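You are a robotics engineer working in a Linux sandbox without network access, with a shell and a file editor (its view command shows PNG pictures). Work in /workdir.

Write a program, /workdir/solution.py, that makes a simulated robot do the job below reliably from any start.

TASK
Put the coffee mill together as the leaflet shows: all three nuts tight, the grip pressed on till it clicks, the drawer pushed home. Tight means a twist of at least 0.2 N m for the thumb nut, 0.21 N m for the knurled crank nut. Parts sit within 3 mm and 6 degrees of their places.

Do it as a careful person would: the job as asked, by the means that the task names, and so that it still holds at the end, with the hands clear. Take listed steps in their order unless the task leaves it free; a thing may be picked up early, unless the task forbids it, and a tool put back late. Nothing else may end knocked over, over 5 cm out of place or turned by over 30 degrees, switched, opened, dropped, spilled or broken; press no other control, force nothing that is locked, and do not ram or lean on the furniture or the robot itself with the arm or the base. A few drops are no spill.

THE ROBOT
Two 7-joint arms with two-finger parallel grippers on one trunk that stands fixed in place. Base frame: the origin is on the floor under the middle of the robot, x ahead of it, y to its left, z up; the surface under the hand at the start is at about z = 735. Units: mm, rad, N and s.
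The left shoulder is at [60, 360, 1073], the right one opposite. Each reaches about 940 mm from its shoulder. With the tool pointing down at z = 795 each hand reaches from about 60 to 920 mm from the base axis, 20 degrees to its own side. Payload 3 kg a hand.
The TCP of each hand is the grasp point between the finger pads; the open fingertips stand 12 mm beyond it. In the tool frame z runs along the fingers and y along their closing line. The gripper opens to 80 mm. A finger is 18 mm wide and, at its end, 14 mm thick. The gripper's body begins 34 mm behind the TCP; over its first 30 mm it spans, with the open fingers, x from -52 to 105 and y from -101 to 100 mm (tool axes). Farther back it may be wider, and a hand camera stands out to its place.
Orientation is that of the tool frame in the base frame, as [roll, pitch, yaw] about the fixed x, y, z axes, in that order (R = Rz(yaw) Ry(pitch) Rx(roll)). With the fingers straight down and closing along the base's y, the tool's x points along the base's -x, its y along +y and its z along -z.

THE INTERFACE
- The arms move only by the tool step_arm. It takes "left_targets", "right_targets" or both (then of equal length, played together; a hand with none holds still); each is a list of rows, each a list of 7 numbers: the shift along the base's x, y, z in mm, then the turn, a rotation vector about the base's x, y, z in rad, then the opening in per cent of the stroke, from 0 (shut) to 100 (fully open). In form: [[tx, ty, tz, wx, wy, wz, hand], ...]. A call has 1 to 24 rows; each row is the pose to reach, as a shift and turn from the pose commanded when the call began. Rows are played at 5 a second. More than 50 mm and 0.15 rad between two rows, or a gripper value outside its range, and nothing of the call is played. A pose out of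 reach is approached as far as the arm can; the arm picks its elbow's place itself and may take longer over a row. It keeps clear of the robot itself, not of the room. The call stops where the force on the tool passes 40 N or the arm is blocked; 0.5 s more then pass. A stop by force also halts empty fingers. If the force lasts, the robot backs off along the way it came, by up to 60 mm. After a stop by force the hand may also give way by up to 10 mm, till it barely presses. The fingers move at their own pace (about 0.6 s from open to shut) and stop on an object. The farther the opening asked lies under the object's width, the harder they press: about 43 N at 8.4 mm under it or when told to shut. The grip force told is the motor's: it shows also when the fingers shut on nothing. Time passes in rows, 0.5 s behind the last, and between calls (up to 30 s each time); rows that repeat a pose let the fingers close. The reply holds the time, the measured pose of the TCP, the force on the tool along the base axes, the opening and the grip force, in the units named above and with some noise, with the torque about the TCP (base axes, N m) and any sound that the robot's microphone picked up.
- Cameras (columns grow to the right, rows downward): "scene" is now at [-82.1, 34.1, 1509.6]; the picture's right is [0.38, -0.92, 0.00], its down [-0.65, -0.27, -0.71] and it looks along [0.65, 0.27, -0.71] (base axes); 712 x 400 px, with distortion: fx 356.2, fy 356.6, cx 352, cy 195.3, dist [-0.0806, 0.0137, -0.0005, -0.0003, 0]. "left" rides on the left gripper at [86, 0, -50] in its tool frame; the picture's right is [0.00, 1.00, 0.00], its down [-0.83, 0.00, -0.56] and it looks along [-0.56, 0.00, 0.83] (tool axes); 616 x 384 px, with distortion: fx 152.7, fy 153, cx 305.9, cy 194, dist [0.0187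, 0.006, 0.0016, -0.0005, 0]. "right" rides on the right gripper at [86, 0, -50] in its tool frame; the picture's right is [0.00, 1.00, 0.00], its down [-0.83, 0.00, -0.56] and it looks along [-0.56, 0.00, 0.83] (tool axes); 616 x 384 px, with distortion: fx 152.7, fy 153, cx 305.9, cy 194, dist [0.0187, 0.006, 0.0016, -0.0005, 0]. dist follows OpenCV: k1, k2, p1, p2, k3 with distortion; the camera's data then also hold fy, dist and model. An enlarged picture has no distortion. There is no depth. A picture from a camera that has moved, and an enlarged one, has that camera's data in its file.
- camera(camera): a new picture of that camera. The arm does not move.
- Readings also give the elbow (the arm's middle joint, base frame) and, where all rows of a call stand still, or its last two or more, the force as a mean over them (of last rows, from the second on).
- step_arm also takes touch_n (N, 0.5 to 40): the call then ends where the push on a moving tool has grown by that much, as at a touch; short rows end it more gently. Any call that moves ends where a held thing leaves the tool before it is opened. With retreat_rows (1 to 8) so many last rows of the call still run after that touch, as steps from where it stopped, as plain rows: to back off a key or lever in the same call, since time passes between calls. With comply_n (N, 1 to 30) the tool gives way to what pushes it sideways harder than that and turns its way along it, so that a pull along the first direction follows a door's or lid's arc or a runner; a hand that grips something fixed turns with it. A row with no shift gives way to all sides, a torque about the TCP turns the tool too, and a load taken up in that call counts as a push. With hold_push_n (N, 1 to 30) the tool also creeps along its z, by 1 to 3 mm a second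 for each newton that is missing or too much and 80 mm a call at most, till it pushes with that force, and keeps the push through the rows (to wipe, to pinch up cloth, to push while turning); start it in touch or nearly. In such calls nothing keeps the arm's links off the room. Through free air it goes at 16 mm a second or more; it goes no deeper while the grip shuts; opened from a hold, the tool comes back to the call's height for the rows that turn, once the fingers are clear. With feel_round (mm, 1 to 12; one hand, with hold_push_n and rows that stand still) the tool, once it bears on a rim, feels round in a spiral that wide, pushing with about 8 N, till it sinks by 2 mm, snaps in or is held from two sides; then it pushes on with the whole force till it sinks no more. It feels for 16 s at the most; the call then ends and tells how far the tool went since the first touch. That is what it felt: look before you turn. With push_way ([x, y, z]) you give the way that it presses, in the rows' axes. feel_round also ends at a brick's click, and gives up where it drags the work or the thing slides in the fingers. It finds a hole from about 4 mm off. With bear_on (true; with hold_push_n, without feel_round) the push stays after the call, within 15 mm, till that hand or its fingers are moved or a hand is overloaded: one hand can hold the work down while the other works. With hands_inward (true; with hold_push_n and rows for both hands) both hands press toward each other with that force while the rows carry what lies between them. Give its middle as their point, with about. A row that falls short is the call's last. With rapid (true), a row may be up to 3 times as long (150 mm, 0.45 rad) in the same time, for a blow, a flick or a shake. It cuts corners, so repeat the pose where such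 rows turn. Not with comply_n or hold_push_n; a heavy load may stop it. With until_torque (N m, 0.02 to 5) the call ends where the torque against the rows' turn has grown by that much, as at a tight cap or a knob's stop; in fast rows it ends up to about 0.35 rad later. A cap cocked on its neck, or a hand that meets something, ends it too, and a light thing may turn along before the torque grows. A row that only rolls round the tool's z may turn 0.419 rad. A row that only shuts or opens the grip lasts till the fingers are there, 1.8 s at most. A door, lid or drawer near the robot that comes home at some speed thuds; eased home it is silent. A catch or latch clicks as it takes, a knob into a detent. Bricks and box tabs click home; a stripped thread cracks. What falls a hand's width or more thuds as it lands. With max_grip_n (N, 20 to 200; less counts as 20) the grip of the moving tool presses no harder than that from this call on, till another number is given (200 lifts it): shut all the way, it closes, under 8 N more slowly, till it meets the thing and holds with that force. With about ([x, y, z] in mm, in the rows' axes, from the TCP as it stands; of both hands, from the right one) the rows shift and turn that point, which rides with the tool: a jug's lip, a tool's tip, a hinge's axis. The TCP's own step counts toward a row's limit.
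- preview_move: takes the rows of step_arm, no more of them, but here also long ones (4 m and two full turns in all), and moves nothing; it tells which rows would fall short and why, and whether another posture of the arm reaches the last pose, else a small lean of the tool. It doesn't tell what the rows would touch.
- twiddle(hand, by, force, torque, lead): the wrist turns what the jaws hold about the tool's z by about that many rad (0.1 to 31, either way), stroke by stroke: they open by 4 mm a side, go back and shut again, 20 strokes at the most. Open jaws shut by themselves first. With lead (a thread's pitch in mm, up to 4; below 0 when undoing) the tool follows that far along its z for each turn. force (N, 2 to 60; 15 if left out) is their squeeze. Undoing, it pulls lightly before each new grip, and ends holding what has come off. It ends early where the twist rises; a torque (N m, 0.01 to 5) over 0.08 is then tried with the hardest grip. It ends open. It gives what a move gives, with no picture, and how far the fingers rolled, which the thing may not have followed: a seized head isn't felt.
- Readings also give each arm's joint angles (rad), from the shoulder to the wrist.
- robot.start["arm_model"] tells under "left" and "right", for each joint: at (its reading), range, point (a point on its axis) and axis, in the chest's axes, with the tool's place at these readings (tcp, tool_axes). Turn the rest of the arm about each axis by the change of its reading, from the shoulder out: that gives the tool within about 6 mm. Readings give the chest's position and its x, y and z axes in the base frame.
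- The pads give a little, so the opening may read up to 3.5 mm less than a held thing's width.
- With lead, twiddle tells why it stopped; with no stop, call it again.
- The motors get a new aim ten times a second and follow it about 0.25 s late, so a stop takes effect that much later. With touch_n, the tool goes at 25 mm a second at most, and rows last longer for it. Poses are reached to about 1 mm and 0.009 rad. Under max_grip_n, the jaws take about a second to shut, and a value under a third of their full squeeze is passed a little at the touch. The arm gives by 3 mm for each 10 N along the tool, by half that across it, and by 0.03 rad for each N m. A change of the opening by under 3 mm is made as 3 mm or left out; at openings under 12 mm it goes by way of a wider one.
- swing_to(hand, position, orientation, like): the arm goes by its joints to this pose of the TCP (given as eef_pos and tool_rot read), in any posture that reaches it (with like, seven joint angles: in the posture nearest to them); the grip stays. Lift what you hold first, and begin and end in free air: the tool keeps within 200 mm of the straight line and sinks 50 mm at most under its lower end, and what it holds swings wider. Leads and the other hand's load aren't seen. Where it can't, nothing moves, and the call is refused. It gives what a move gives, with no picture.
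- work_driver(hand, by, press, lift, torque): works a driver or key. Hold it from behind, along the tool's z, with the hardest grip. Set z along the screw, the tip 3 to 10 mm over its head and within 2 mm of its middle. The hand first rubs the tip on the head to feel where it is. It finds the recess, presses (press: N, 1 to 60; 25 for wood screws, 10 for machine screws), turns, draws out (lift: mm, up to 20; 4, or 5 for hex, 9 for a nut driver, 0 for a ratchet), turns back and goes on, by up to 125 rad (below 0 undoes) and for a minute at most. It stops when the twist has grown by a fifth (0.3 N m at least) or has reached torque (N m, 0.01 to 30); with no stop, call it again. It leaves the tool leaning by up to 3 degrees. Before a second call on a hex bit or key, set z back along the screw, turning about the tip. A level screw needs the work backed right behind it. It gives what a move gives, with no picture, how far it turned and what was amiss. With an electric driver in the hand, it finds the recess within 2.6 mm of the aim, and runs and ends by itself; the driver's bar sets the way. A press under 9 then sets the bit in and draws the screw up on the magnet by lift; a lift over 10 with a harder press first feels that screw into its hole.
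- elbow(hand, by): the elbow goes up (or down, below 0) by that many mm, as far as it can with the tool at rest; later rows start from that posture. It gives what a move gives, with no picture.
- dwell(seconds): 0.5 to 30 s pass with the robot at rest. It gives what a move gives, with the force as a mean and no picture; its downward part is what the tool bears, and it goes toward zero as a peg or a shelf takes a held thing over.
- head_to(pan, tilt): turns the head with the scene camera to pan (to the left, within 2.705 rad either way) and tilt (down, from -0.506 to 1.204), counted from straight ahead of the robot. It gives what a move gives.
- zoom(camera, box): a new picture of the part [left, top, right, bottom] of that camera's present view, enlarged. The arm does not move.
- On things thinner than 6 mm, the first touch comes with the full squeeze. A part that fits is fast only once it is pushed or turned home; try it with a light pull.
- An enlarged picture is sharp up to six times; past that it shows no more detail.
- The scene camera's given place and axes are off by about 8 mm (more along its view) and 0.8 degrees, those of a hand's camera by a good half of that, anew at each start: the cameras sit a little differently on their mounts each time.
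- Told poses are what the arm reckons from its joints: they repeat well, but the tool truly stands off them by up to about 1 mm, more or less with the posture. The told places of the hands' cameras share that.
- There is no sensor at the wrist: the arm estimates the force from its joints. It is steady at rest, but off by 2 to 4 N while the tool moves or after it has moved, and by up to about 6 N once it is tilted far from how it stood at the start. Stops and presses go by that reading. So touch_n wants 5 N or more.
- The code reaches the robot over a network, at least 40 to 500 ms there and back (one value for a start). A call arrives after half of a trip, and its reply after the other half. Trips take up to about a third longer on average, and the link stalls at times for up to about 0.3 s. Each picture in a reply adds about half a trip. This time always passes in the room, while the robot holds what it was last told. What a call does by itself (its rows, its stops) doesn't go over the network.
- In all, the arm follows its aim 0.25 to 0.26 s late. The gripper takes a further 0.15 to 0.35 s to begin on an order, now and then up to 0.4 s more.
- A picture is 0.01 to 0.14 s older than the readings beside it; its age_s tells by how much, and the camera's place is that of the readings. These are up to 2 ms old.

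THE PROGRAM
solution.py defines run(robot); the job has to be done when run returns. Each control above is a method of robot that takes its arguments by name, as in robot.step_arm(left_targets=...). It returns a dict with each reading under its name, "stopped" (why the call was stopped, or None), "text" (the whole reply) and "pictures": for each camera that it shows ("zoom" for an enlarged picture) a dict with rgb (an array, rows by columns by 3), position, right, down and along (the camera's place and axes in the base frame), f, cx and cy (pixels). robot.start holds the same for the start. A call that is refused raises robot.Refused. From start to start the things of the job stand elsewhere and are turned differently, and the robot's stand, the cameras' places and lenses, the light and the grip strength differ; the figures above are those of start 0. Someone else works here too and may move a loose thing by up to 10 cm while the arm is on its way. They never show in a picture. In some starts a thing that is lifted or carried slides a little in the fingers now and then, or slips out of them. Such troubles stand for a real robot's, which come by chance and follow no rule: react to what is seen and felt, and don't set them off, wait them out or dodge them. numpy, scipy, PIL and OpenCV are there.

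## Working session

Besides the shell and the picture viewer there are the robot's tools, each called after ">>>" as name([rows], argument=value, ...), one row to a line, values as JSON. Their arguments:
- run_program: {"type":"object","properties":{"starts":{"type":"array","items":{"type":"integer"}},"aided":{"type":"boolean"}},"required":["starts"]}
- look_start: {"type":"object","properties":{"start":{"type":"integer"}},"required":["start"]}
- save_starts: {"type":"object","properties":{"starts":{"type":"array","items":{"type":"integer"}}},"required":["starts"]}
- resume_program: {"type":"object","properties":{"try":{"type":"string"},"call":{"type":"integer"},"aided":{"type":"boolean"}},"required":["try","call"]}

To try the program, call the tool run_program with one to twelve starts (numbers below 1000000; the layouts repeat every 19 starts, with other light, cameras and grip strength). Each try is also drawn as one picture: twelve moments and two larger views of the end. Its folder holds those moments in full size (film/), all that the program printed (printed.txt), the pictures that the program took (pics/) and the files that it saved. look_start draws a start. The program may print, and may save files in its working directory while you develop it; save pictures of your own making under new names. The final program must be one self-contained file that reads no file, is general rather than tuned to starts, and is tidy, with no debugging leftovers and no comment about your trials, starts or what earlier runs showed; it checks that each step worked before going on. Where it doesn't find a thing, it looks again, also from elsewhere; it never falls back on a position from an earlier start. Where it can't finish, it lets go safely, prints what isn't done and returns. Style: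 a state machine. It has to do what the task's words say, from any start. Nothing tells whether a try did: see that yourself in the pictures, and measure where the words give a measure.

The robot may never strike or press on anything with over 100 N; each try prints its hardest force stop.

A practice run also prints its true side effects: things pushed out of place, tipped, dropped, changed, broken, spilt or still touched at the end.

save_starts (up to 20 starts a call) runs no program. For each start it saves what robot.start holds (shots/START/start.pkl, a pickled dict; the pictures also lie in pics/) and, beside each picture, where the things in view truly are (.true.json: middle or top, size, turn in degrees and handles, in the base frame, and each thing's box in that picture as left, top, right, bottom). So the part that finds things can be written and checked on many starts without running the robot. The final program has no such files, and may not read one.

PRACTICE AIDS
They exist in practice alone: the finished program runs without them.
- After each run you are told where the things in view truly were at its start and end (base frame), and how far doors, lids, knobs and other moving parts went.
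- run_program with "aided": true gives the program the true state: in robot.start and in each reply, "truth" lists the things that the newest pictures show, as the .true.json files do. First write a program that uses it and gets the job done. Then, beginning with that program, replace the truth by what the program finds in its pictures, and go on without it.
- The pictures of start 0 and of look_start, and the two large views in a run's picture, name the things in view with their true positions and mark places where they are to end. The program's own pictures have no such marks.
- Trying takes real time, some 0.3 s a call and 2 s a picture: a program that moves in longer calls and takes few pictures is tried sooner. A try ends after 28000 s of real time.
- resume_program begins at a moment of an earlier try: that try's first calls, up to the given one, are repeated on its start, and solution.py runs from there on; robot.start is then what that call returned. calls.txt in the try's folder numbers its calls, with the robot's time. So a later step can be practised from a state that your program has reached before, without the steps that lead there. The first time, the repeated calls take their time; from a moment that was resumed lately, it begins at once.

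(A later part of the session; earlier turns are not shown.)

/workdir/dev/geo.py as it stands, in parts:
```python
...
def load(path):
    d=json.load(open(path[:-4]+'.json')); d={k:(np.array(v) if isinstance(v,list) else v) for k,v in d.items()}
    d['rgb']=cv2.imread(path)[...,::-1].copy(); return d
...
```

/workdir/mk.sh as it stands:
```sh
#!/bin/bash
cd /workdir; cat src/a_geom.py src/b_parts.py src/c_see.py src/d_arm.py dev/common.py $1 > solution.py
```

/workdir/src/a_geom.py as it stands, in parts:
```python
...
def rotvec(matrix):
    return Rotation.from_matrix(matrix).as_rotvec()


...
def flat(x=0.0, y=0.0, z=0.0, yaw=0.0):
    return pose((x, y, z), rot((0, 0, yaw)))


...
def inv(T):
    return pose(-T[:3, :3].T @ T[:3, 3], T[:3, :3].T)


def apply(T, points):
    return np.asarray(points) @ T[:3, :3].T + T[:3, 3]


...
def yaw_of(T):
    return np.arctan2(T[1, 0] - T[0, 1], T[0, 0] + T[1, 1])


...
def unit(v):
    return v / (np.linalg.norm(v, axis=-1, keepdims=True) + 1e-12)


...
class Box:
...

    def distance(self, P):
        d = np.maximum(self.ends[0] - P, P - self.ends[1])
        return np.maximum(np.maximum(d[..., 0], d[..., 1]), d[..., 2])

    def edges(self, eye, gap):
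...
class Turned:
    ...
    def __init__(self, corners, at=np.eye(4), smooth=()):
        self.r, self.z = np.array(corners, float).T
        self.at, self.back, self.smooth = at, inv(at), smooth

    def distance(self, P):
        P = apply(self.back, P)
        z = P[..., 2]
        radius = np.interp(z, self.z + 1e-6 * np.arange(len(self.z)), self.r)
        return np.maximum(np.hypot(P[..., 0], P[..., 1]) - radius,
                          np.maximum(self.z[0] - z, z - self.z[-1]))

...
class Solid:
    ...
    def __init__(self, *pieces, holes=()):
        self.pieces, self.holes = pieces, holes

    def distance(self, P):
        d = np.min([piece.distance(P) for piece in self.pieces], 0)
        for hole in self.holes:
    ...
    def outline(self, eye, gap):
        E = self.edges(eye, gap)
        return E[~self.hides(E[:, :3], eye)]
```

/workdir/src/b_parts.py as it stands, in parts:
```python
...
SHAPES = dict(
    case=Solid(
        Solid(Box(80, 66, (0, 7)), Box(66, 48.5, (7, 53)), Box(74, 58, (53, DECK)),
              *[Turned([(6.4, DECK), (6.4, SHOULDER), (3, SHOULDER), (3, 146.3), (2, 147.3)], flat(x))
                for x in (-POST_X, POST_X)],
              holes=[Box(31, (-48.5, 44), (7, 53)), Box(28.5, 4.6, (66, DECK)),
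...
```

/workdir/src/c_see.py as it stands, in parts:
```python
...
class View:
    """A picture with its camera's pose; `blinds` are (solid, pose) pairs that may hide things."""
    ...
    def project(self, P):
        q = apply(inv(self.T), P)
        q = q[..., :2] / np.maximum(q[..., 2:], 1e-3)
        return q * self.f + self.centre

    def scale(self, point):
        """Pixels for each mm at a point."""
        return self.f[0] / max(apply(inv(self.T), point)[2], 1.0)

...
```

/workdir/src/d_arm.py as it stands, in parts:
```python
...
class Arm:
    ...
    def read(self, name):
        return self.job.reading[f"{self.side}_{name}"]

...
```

View /workdir/start0/pics/000_scene.png

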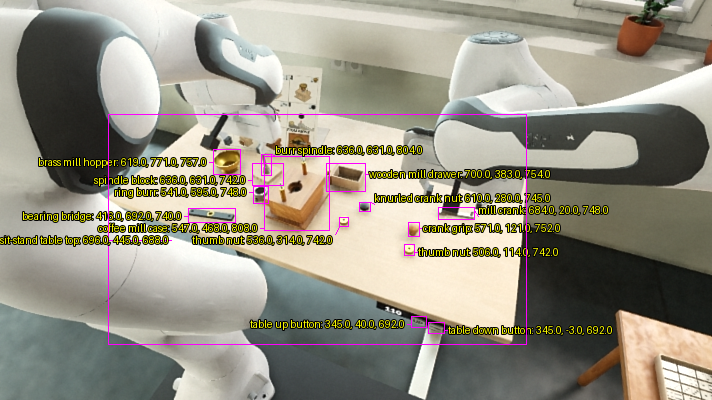

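```bash
cd /workdir && ls runs runs/006_start0 runs/006_start0/* | head -120; cat shots/0/pics/000_scene.true.json | head -80; python3 -c "
import pickle
s=pickle.load(open('shots/0/start.pkl','rb'))
print(s.keys()); print(s['arm_model']); print({k:(v if k!='rgb' else v.shape) for k,v in s['pictures']['scene'].items()})
"
```

```text
runs/006_start0/calls.txt
runs/006_start0/film.png
runs/006_start0/front.pkl
runs/006_start0/hop.pkl
runs/006_start0/o01_hopper.png
runs/006_start0/o02_ring.png
runs/006_start0/o03_case.png
runs/006_start0/o04_case.png
runs/006_start0/o05_case.png
runs/006_start0/o06_ring.png
runs/006_start0/o07_held_ring.png
runs/006_start0/o08_held_ring.png
runs/006_start0/o09_s.png
runs/006_start0/o10_s.png
runs/006_start0/o11_case.png
runs/006_start0/o12_ring.png
runs/006_start0/printed.txt
runs/006_start0/solution.py
runs/006_start0/state.pkl

runs:
002_start1
003_start1
004_start1
005_start1
006_start0

runs/006_start0:
calls.txt
film
film.png
front.pkl
hop.pkl
o01_hopper.png
o02_ring.png
o03_case.png
o04_case.png
o05_case.png
o06_ring.png
o07_held_ring.png
o08_held_ring.png
o09_s.png
o10_s.png
o11_case.png
o12_ring.png
pics
printed.txt
solution.py
state.pkl

runs/006_start0/film:
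00_0s.png
01_5s.png
02_5s.png
03_13s.png
04_18s.png
05_24s.png
06_24s.png
07_29s.png
08_35s.png
09_40s.png
10_40s.png
11_41s.png

runs/006_start0/pics:
000_left.json
000_left.png
000_right.json
000_right.png
000_scene.json
000_scene.png
003_zoom.json
003_zoom.png
004_zoom.json
004_zoom.png
007_zoom.json
007_zoom.png
008_zoom.json
008_zoom.png
011_zoom.json
011_zoom.png
013_zoom.json
013_zoom.png
014_zoom.json
014_zoom.png
017_zoom.json
017_zoom.png
019_zoom.json
019_zoom.png
022_zoom.json
022_zoom.png
030_zoom.json
030_zoom.png
036_zoom.json
036_zoom.png
037_zoom.json
037_zoom.png
039_zoom.json
039_zoom.png
043_zoom.json
043_zoom.png
044_zoom.json
044_zoom.png
{"time_s": 0.0, "things": [{"name": "coffee mill case", "centre": [547.0, 468.0, 808.0], "size": [160.0, 132.0, 147.0], "yaw": 179.0, "tilt": 0, "foot_top_z": [735.0, 882.0], "box": [264, 156, 329, 230]}, {"name": "ring burr", "centre": [541.0, 595.0, 748.0], "size": [56.0, 41.0, 27.0], "yaw": 174.0, "tilt": 0, "foot_top_z": [735.0, 762.0], "box": [253, 186, 268, 203]}, {"name": "burr spindle", "centre": [636.0, 631.0, 804.0], "size": [27.0, 27.0, 126.0], "yaw": -102.0, "tilt": 0, "foot_top_z": [741.0, 867.0], "box": [261, 154, 271, 175]}, {"name": "brass mill hopper", "centre": [619.0, 771.0, 757.0], "size": [88.0, 88.0, 45.0], "yaw": 122.0, "tilt": 0, "foot_top_z": [735.0, 780.0], "box": [213, 149, 240, 174]}, {"name": "bearing bridge", "centre": [416.0, 692.0, 740.0], "size": [142.0, 22.0, 10.0], "yaw": -78.0, "tilt": 0, "foot_top_z": [735.0, 745.0], "box": [188, 208, 235, 222]}, {"name": "mill crank", "centre": [684.0, 20.0, 748.0], "size": [103.0, 22.0, 27.0], "yaw": -81.0, "tilt": 0, "foot_top_z": [735.0, 762.0], "box": [438, 207, 474, 219]}, {"name": "wooden mill drawer", "centre": [700.0, 383.0, 754.0], "size":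 [67.0, 120.0, 39.0], "yaw": -179.0, "tilt": 0, "foot_top_z": [735.0, 774.0], "box": [326, 163, 365, 191]}, {"name": "thumb nut", "centre": [536.0, 314.0, 742.0], "size": [27.0, 26.0, 15.0], "yaw": 99.0, "tilt": 0, "foot_top_z": [735.0, 750.0], "box": [339, 217, 348, 226]}, {"name": "thumb nut", "centre": [506.0, 114.0, 742.0], "size": [27.0, 26.0, 15.0], "yaw": -45.0, "tilt": 0, "foot_top_z": [735.0, 750.0], "box": [404, 244, 414, 255]}, {"name": "knurled crank nut", "centre": [610.0, 280.0, 745.0], "size": [30.0, 29.0, 20.0], "yaw": -130.0, "tilt": 0, "foot_top_z": [735.0, 755.0], "box": [359, 202, 370, 211]}, {"name": "crank grip", "centre": [571.0, 121.0, 752.0], "size": [31.0, 31.0, 34.0], "yaw": 9.0, "tilt": 0, "foot_top_z": [735.0, 769.0], "box": [408, 222, 419, 236]}, {"name": "spindle block", "centre": [636.0, 631.0, 742.0], "size": [70.0, 70.0, 14.0], "yaw": -102.0, "tilt": 0, "foot_top_z": [735.0, 749.0], "box": [252, 163, 283, 185]}, {"name": "table up button", "centre": [345.0, 40.0, 692.0], "handles": [[342.0, 40.0, 692.0]], "moves": "slides", "axis": [1.0, 0.0, 0.0], "now": -0.0, "shut_open": [0.0, 2.0], "box": [411, 316, 426, 327]}, {"name": "table down button", "centre": [345.0, -3.0, 692.0], "handles": [[342.0, -3.0, 692.0]], "moves": "slides", "axis": [1.0, 0.0, 0.0], "now": -0.0, "shut_open": [0.0, 2.0], "box": [428, 322, 444, 333]}, {"name": "sit-stand table top", "centre": [696.0, 445.0, 688.0], "moves": "slides", "axis": [0.0, 0.0, 1.0], "now": -0.0, "shut_open": [0.0, 400.0], "box": [108, 114, 526, 344]}]}dict_keys(['stopped', 'text', 't', 'left_eef_pos', 'left_tool_rot', 'left_wrist_force', 'left_wrist_torque', 'left_grip_width', 'left_grip_force', 'left_joint angles', 'left_elbow', 'right_eef_pos', 'right_tool_rot', 'right_wrist_force', 'right_wrist_torque',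 'right_grip_width', 'right_grip_force', 'right_joint angles', 'right_elbow', 'chest position', 'chest axes', 'head pan, tilt', 'pictures', 'arm_model'])
{'left': {'at': [-0.40806, -0.35675, 0.01885, 2.57192, 0.0082, 0.92677, -0.39532], 'range': [[-2.86234, 2.86234], [-1.72788, 1.72788], [-2.86234, 2.86234], [0.10472, 3.03687], [-2.86234, 2.86234], [-0.57596, 3.12414], [-3.64774, 2.07694]], 'point': [[60.0, 360.0, 0.0], [60.0, 360.0, 0.0], [-41.3, 316.2, 296.1], [30.3, 345.4, 324.9], [359.6, 482.1, 160.2], [359.6, 482.1, 160.2], [440.7, 516.0, 53.1]], 'axis': [[0.0, 0.0, -1.0], [-0.3969, 0.9179, 0.0], [0.3206, 0.1386, -0.937], [-0.3806, 0.9247, 0.0066], [-0.7377, -0.3079, 0.6008], [-0.3851, 0.9229, 0.0], [0.0005, 0.0002, 1.0]], 'slides': [False, False, False, False, False, False, False], 'tcp': [440.7, 516.0, -46.9], 'tool_axes': [[-1.0, 0.0, 0.0005], [0.0, 1.0, -0.0002], [-0.0005, -0.0002, -1.0]]}, 'right': {'at': [0.73286, -0.04695, 0.11519, 2.15478, 0.00541, 1.03341, 0.84666], 'range': [[-2.86234, 2.86234], [-1.72788, 1.72788], [-2.86234, 2.86234], [0.10472, 3.03687], [-2.86234, 2.86234], [-0.57596, 3.12414], [-3.64774, 2.07694]], 'point': [[60.0, -360.0, 0.0], [60.0, -360.0, 0.0], [49.0, -369.9, 315.7], [103.5, -308.1, 319.5], [350.1, -29.5, 193.8], [350.1, -29.5, 193.8], [408.6, 36.3, 86.8]], 'axis': [[0.0, 0.0, 1.0], [-0.6691, 0.7432, 0.0], [-0.0349, -0.0314, 0.9989], [-0.75, 0.6615, -0.0054], [0.5703, 0.6424, -0.5119], [-0.7481, 0.6635, -0.0008], [0.0006, -0.0004, -1.0]], 'slides': [False, False, False, False, False, False, False], 'tcp': [408.6, 36.3, -13.2], 'tool_axes': [[-1.0, 0.0015, -0.0006], [0.0015, 1.0, -0.0004], [0.0006, -0.0004, -1.0]]}}
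{'position': array([ -82.1,   34.1, 1509.6]), 'right': array([ 0.3847, -0.923 ,  0.    ]), 'down': array([-0.6525, -0.272 , -0.7073]), 'along': array([ 0.6529,  0.2721, -0.7069]), 'f': 356.2, 'cx': 352.0, 'cy': 195.3, 'fy': 356.6, 'dist': array([-0.0806,  0.0137, -0.0005, -0.0003,  0.    ]), 'model': 'radial', 'age_s': 0.101, 'rgb': (400, 712, 3)}
```

```bash
cd /workdir && python3 mont.py /tmp/m.png 2 1.0 shots/0/pics/000_left.png shots/0/pics/000_right.png runs/006_start0/o02_ring.png runs/006_start0/o04_case.png 2>&1 | tail -1; cat mont.py; cat runs/006_start0/printed.txt | head -60; cat dev/lib0.py
```

```text
import sys,cv2,numpy as np
def mont(files,out,cols=2,scale=1.0,label=True):
    ims=[]
    for f in files:
        im=cv2.imread(f) if isinstance(f,str) else f.copy()
        if scale!=1: im=cv2.resize(im,None,fx=scale,fy=scale,interpolation=cv2.INTER_AREA if scale<1 else cv2.INTER_CUBIC)
        if label and isinstance(f,str): cv2.putText(im,f.split('/')[-1][:-4],(4,14),0,0.45,(0,0,255),1)
        ims.append(im)
    h=max(i.shape[0] for i in ims); w=max(i.shape[1] for i in ims)
    rows=(len(ims)+cols-1)//cols
    M=np.zeros((rows*h,cols*w,3),np.uint8)
    for k,i in enumerate(ims): M[k//cols*h:k//cols*h+i.shape[0],k%cols*w:k%cols*w+i.shape[1]]=i
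    cv2.imwrite(out,M)
if __name__=='__main__':
    mont(sys.argv[4:],sys.argv[1],int(sys.argv[2]),float(sys.argv[3]))
0.9722222222222222 [ 5.32 -0.98  2.02] yaw -0.29 tilt [0.13 0.14]
locate hopper [616.12 770.82 735.73] yaw 0.00 tilt [-0.01 -0.04] 0.63 0.69
locate ring [540.28 594.63 734.62] yaw 174.79 tilt [0.01 0.02] 0.69 0.81
locate case [546.37 468.73 734.14] yaw 178.63 tilt [-0.1  -0.05] 0.62 0.84
locate case [546.42 468.23 734.31] yaw 178.65 tilt [-0.07 -0.06] 0.65 0.89
locate case [546.5  467.87 734.38] yaw 178.65 tilt [ 0.06 -0.11] 0.67 0.94
[17] above t 23.6 [540.  595.2 786.6] yaw 29.20 tilt [ 0.03 -0.  ] F [-1.3  0.7  0.3] M [0.02, 0.12, -0.04] w 60.0 0.0
locate ring [537.38 593.2  734.64] yaw 174.83 tilt [0.   0.02] 0.08 0.05
   ! 19 step_arm stopped in row 2 (left hand): the force on the tool changed by as much as was asked; the commanded pose now lies on the row's line, as far along as the tool got ["stopped in row 2 (left hand): the force on the tool changed by as much as was asked; the commanded pose now lies on the row's line, as far along as the tool got"]
   ! 21 step_arm stopped in row 1 (left hand): the force on the tool passed its limit at 54 N (the readings are from after the stop); the commanded pose is now the measured one ['stops so far: 1, the hardest at 54 N', 'stopped in row 1 (left hand): the force on the tool passed its limit at 54 N (the readings are from after the stop); the commanded pose is now the measured one']
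   ! 22 step_arm stopped in row 1 (left hand): the force on the tool passed its limit at 50 N (the readings are from after the stop); the commanded pose is now the measured one ['stops so far: 2, the hardest at 54 N', 'stopped in row 1 (left hand): the force on the tool passed its limit at 50 N (the readings are from after the stop); the commanded pose is now the measured one']
[22] at t 27.6 [542.6 593.8 775.9] yaw 28.20 tilt [-3.7  -0.69] F [-0.7  0.6  0.2] M [-0.01, -0.07, -0.01] w 60.0 0.1
   ! 23 step_arm None ['stops so far: 2, the hardest at 54 N']
[23] shut t 29.1 [541.9 594.9 776. ] yaw 28.20 tilt [-3.59 -0.69] F [ 0.3 -0.7 -1.3] M [0.21, -0.09, -0.01] w 0.0 32.7
   ! 24 step_arm None ['stops so far: 2, the hardest at 54 N']
[24] up t 30.3 [541.2 594.4 806.1] yaw 28.20 tilt [-3.59 -0.69] F [ 0.1 -0.2 -1.1] M [0.04, -0.15, 0.09] w 0.0 32.4
inhand ring moved [1.05 0.83 1.32] yaw -0.04 tilt [ 1.13 -1.38] 0.03
   ! 26 step_arm None ['stops so far: 2, the hardest at 54 N']
   ! 27 step_arm None ['stops so far: 2, the hardest at 54 N']
   ! 28 step_arm None ['stops so far: 2, the hardest at 54 N']
   ! 29 step_arm None ['stops so far: 2, the hardest at 54 N']
[29] over t 35.5 [551.  469.9 862.6] yaw 32.04 tilt [-3.58 -2.52] F [ 0.2 -0.8 -0.7] M [-0.06, 0.01, 0.14] w 0.0 32.1
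[551.19 470.   840.57] yaw 32.01 tilt [-3.38 -2.33]
inhand ring moved [-0.8  -0.03 -1.1 ] yaw 0.45 tilt [ 1.35 -1.4 ] 0.14
   ! 32 step_arm None ['stops so far: 2, the hardest at 54 N']
[32] down t 37.5 [549.  469.3 840.9] yaw 31.50 tilt [-3.01 -4.13] F [-0.4 -0.9  1.5] M [-0.02, -0.03, 0.13] w 0.0 32.5
   ! 34 step_arm None ['stops so far: 2, the hardest at 54 N']
   ! 35 step_arm None ['stops so far: 2, the hardest at 54 N']
locate case [546.07 467.9  733.7 ] yaw 178.68 tilt [ 0.14 -0.15] 0.61 0.93
[([552.0, 679.0, 748.0], 174.0, 0), ([416.0, 692.0, 740.0], -78.0, 0)] [([547.0, 468.0, 808.0], 179.0, 0)]
locate ring [542.99 465.22 799.8 ] yaw 178.65 tilt [ 0.14 -0.16] 0.24 0.12
import numpy as np, cv2, pickle, time
from scipy.spatial.transform import Rotation as Rot
def Rz(a): return Rot.from_euler('z',a).as_matrix()
def Ry(a): return Rot.from_euler('y',a).as_matrix()
def Rx(a): return Rot.from_euler('x',a).as_matrix()
DOWN=np.diag([-1.,1,-1])
def down(yaw=0,pitch=0,roll=0):
    return Rz(yaw)@DOWN@Ry(pitch)@Rx(roll)
class Bot:
    def __init__(s,robot):
        s.r=robot; s.last=robot.start; s.open={'left':100,'right':100}; s.log=[]
        for h in s.open:
            if robot.start[h+'_grip_force']>5: s.open[h]=0
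            else: s.open[h]=min(100,robot.start[h+'_grip_width']/0.8)
    def pose(s,h):
        return np.array(s.last[h+'_eef_pos']),Rot.from_euler('xyz',s.last[h+'_tool_rot']).as_matrix()
    def call(s,name,**k):
        r=getattr(s.r,name)(**k)
        if 'left_eef_pos' in r: s.last=r
        return r
    def move(s,h,p=None,R=None,op=None,step=45,rstep=0.14,hold=0,**k):
        p0,R0=s.pose(h)
        p=p0 if p is None else np.array(p,float); R=R0 if R is None else R
        if op is not None: s.open[h]=op
        d=p-p0; w=Rot.from_matrix(R@R0.T).as_rotvec()
        n=max(1,int(np.ceil(max(np.linalg.norm(d)/step,np.linalg.norm(w)/rstep))))
        done=0
        while done<n:
            m=min(24-hold,n-done)
            rows=[[*(d*(i+1)/n),*(w*(i+1)/n),s.open[h]] for i in range(m)]
            done+=m
            if done==n: rows+=[rows[-1]]*hold
            r=s.call('step_arm',**{h+'_targets':[[float(x) for x in row] for row in rows]},**k)
            if r['stopped']: print('STOPPED',r['stopped']); break
        return r
    def show(s,h,tag=''):
        r=s.last
        print(tag,'t',r['t'],r[h+'_eef_pos'],r[h+'_tool_rot'],'F',r[h+'_wrist_force'],'T',r[h+'_wrist_torque'],'w',r[h+'_grip_width'],r[h+'_grip_force'],'q',r[h+'_joint angles'])
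CAM=np.array([86,0,-50.6])
def project(p,P):
    R=np.array([p['right'],p['down'],p['along']]); x=(np.atleast_2d(P)-p['position'])@R.T
    x=x[:,:2]/x[:,2:]; d=p.get('dist',np.zeros(5)); r2=(x**2).sum(1,keepdims=True)
    x=x*(1+d[0]*r2+d[1]*r2**2)
    return x*[p['f'],p.get('fy',p['f'])]+[p['cx'],p['cy']]
def handcam(b,h):
    p,R=b.pose(h); c=dict(b.r.start['pictures'][h]); c.pop('rgb')
    c.update(position=p+R@CAM,right=R@[0,1,0],down=R@[-.8265,0,-.563],along=R@[-.563,0,.8265]); return c
def zoom_on(b,h,P,rad,tag='',cam=None):
    c=handcam(b,h) if cam is None else cam
    P=np.array(P,float); uv=project(c,P)[0]; d=(P-c['position'])@c['along']
    hh=min(190,max(32,c['f']*rad/d)); hw=hh*616/384
    uv=np.clip(uv,[hw+.01,hh+.01],[615.99-hw,383.99-hh])
    r=b.call('zoom',camera=h,box=[float(x) for x in (uv[0]-hw,uv[1]-hh,uv[0]+hw,uv[1]+hh)])
    p=dict(r['pictures']['zoom']); p['tag']=tag; p['last']={k:v for k,v in b.last.items() if k not in('pictures','truth','arm_model')}; p['hand']=h; p['truth']=r.get('truth')
    b.log.append(p); return p
```

View /tmp/m.png

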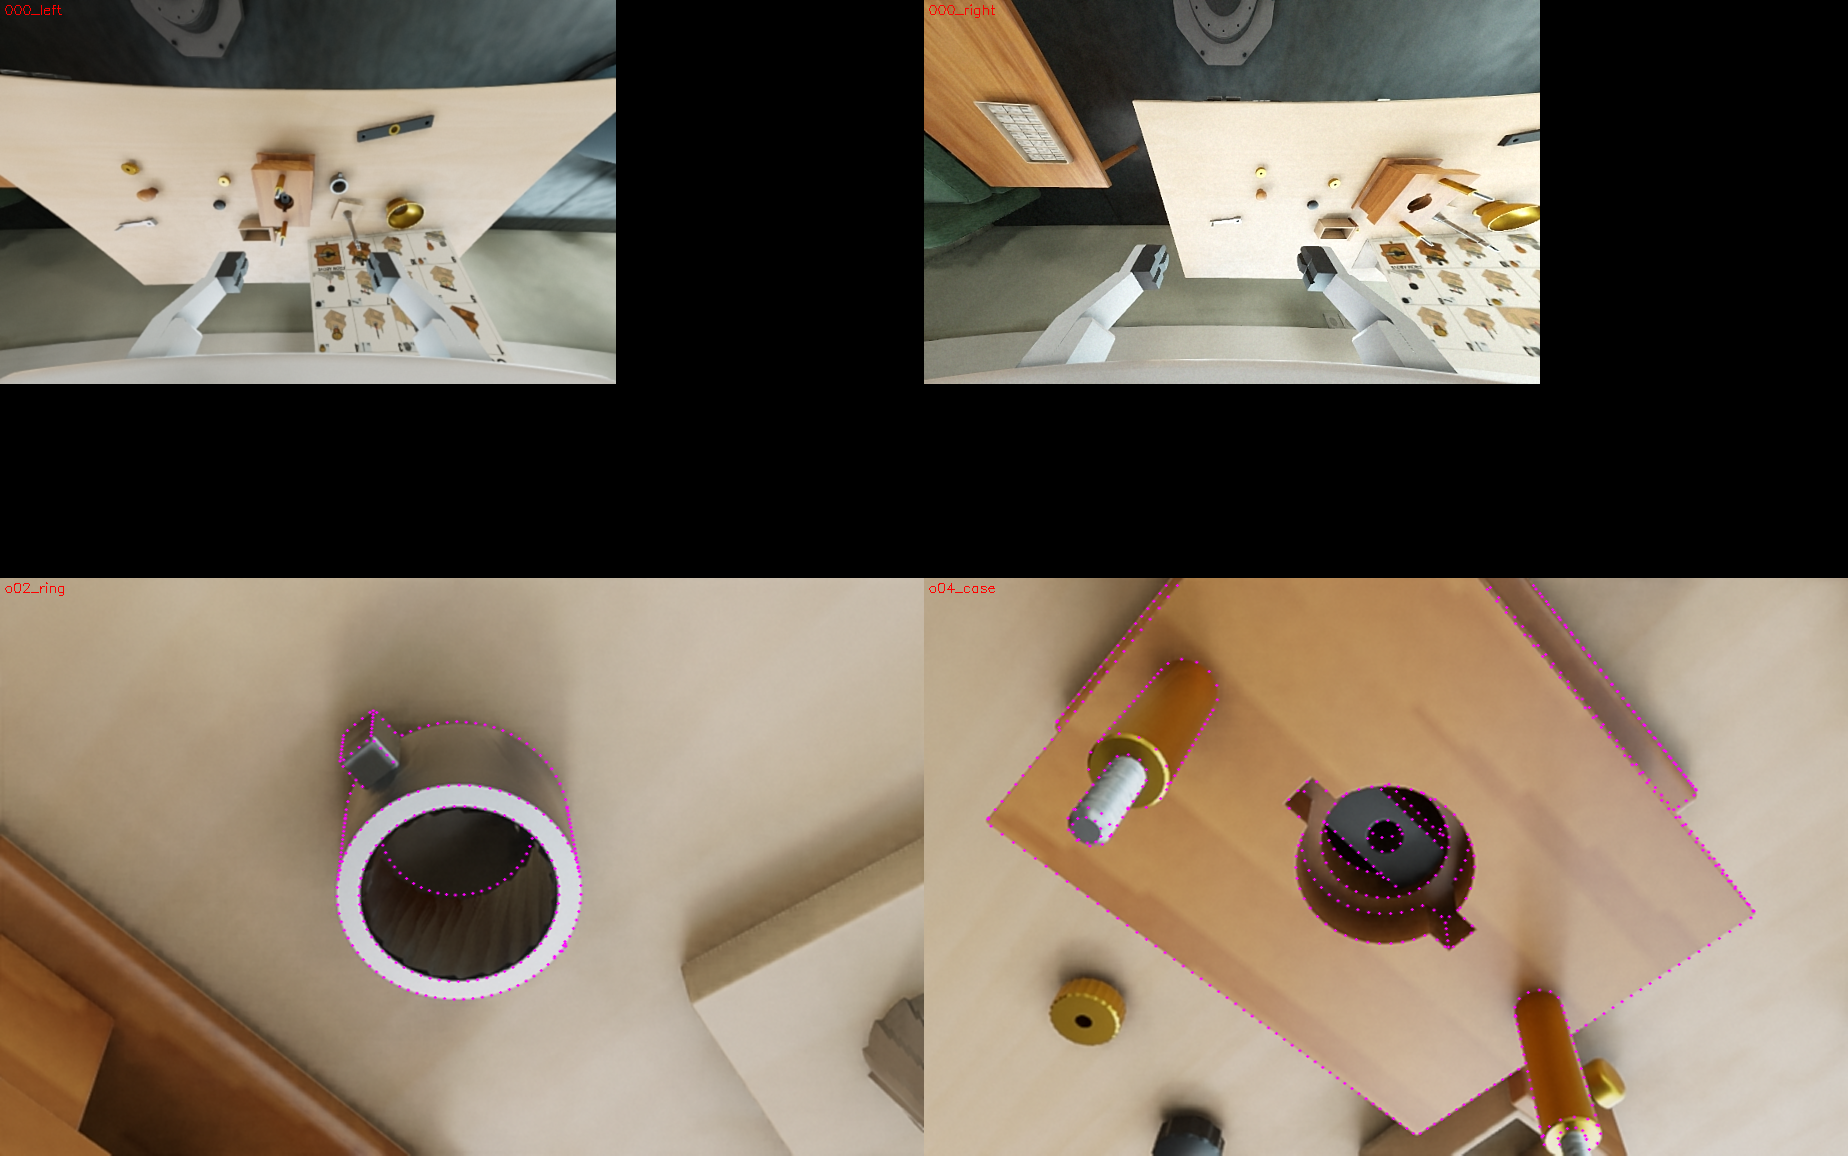

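```bash
cd /workdir && cat > dev/base.py <<'E'
import sys,os
src=''.join(open(f'/workdir/src/{n}').read() for n in sorted(os.listdir('/workdir/src')) if n.endswith('.py'))
exec(compile(src,'src','exec'))
import pickle
np.set_printoptions(precision=2,suppress=True,linewidth=200)
def desc(T):
    return f'{T[:3,3].round(2)} yaw {np.degrees(yaw_of(T)):.2f} tilt {np.degrees(rotvec((flat(yaw=-yaw_of(T))@T)[:3,:3])[:2]).round(2)}'
def draw(view,items,s=1.5):
    im=cv2.resize(view.rgb[...,::-1],None,fx=s,fy=s,interpolation=cv2.INTER_CUBIC)
    for shape,T in items:
        E=view.outline(shape,T,7/view.scale(T[:3,3]))
        for u in view.project(apply(T,E[:,:3])): cv2.circle(im,(int((u[0]+.5)*s*8-4),int((u[1]+.5)*s*8-4)),7,(255,0,255),-1,cv2.LINE_AA,3)
    return im
E
cat > /tmp/t.py <<'E'
exec(open('/workdir/dev/base.py').read())
ims=[]
for n,k in (('hop','hopper'),('front','case')):
    rgb,f,c,cam,T=pickle.load(open(f'/workdir/runs/006_start0/{n}.pkl','rb'))
    v=View(dict(rgb=rgb,f=f[0],fy=f[1],cx=c[0],cy=c[1]),cam)
    if k=='hopper': T=flat(618.3,771,734.4)
    ims.append(draw(v,[(SHAPES[k],T)],1.5))
cv2.imwrite('/tmp/m.png',np.hstack(ims))
E
python3 /tmp/t.py
```

```text
(no output)
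```

View /tmp/m.png

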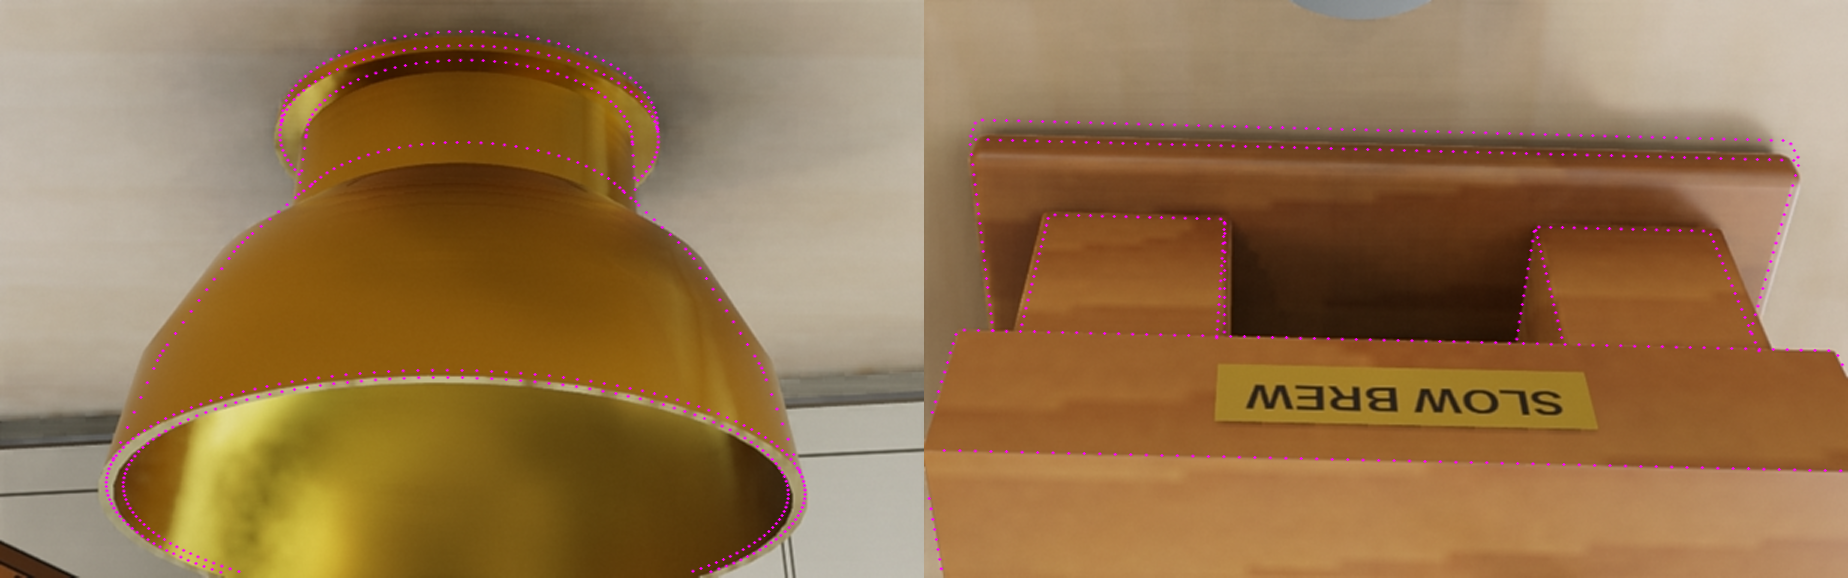

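```bash
cd /workdir && python3 - <<'E'
import re
s=open('src/a_geom.py').read()
s=s.replace('''    def distance(self, P):
        d = np.maximum(self.ends[0] - P, P - self.ends[1])
        return np.maximum(np.maximum(d[..., 0], d[..., 1]), d[..., 2])
''','''    def distance(self, P):
        d = np.maximum(self.ends[0] - P, P - self.ends[1])
        return np.maximum(np.maximum(d[..., 0], d[..., 1]), d[..., 2])
''')
s=s.replace('''        self.at, self.back, self.smooth = at, inv(at), smooth
''','''        self.at, self.back, self.smooth = at, inv(at), smooth
        wide = self.r.max()
        self.ends = np.sort(apply(at, [(-wide, -wide, self.z[0]), (wide, wide, self.z[-1])]), 0)
''')
s=s.replace('''        self.pieces, self.holes = pieces, holes
''','''        self.pieces, self.holes = pieces, holes
        corners = np.vstack([piece.ends for piece in pieces])
        self.ends = np.array([corners.min(0), corners.max(0)])
''')
s=s.rstrip('\n')+'''

    @cached_property
    def skin(self):
        """Points all over the surface, some 4 mm apart."""
        P = np.stack(np.meshgrid(*[np.arange(low - 1, high + 4, 4.0) for low, high in self.ends.T]), -1).reshape(-1, 3)
        P = P[abs(self.distance(P)) < 2.5]
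        for _ in range(3):
            slope = np.stack([self.distance(P + step) - self.distance(P - step) for step in 0.01 * np.eye(3)], -1)
            P = P - self.distance(P)[:, None] * unit(slope)
        return P[abs(self.distance(P)) < 0.5]
'''
s=s.replace('import numpy as np\n','from functools import cached_property\n\nimport numpy as np\n',1)
open('src/a_geom.py','w').write(s)
E
cat > /tmp/t.py <<'E'
exec(open('/workdir/dev/base.py').read())
import time
for k,s in SHAPES.items():
    t=time.time(); print(k,len(s.skin),s.ends.tolist(),round(time.time()-t,2))
E
python3 /tmp/t.py; ls runs/00[2-5]*/ | head -80; cat runs/006_start0/calls.txt | head -8
```

```text
case 9584 [[-80.0, -66.0, 0.0], [80.0, 66.0, 147.3]] 0.04
ring 708 [[-27.6, -21.0, 0.0], [27.6, 21.0, 27.0]] 0.0
spindle 392 [[-13.3, -13.3, -8.0], [13.3, 13.3, 118.2]] 0.0
block 938 [[-35.0, -35.0, 0.0], [35.0, 35.0, 14.0]] 0.0
hopper 2059 [[-44.3, -44.3, 0.0], [44.3, 44.3, 45.0]] 0.0
bridge 748 [[-71.0, -10.8, 0.0], [71.0, 10.8, 10.4]] 0.0
thumb 192 [[-13.2, -13.2, 0.0], [13.2, 13.2, 15.0]] 0.0
crank 535 [[-11.0, -11.0, 0.0], [90.5, 11.0, 27.0]] 0.0
knurled 193 [[-14.6, -14.6, 0.0], [14.6, 14.6, 20.0]] 0.0
grip 250 [[-15.8, -15.8, 0.0], [15.8, 15.8, 34.3]] 0.0
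drawer 2681 [[-33.4, -28.599999999999998, 0.0], [33.4, 91.2, 38.0]] 0.0
runs/002_start1/:
calls.txt
film
film.png
pics
printed.txt
solution.py
z0_zoom.png
z10_zoom.png
z11_zoom.png
z1_zoom.png
z2_zoom.png
z3_zoom.png
z4_zoom.png
z5_zoom.png
z6_zoom.png
z7_zoom.png
z8_zoom.png
z9_zoom.png

runs/003_start1/:
calls.txt
film
film.png
pics
printed.txt
solution.py

runs/004_start1/:
calls.txt
film
film.png
pics
printed.txt
solution.py

runs/005_start1/:
calls.txt
film
film.png
log.pkl
pics
printed.txt
solution.py
v00_hopper.png
v01_hopper.png
v02_hopper.png
v03_bridge.png
v04_bridge.png
v05_f80.png
v06_f80.png
v07_f24.png
v08_f24.png
v09_f0.png
v10_f0.png
v11_ring.png
v12_ring.png
v13_spindle.png
v14_spindle.png
v15_spindle.png
v16_spindle.png
v17_spindle.png
v18_spindle.png
v19_drawer.png
v20_drawer.png
v21_drawer.png
v22_drawer.png
v23_crank.png
v24_crank.png
v25_crank.png
v26_thumb.png
v27_thumb.png
v28_knurl.png
v29_knurl.png
v30_grip.png
v31_grip.png
v32_case.png
v33_case.png
v34_case.png
v35_case.png
1 2.4 s step_arm
2 4.9 s step_arm
3 5.0 s zoom
4 5.1 s zoom
5 9.6 s step_arm
6 9.7 s zoom
7 9.9 s zoom
8 12.6 s step_arm
```

```bash
cd /workdir && python3 mont.py /tmp/m.png 4 0.7 shots/{1,2,3,4,5,6,7,8,9,10,11,12}/pics/000_scene.png
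```

```text
(no output)
```

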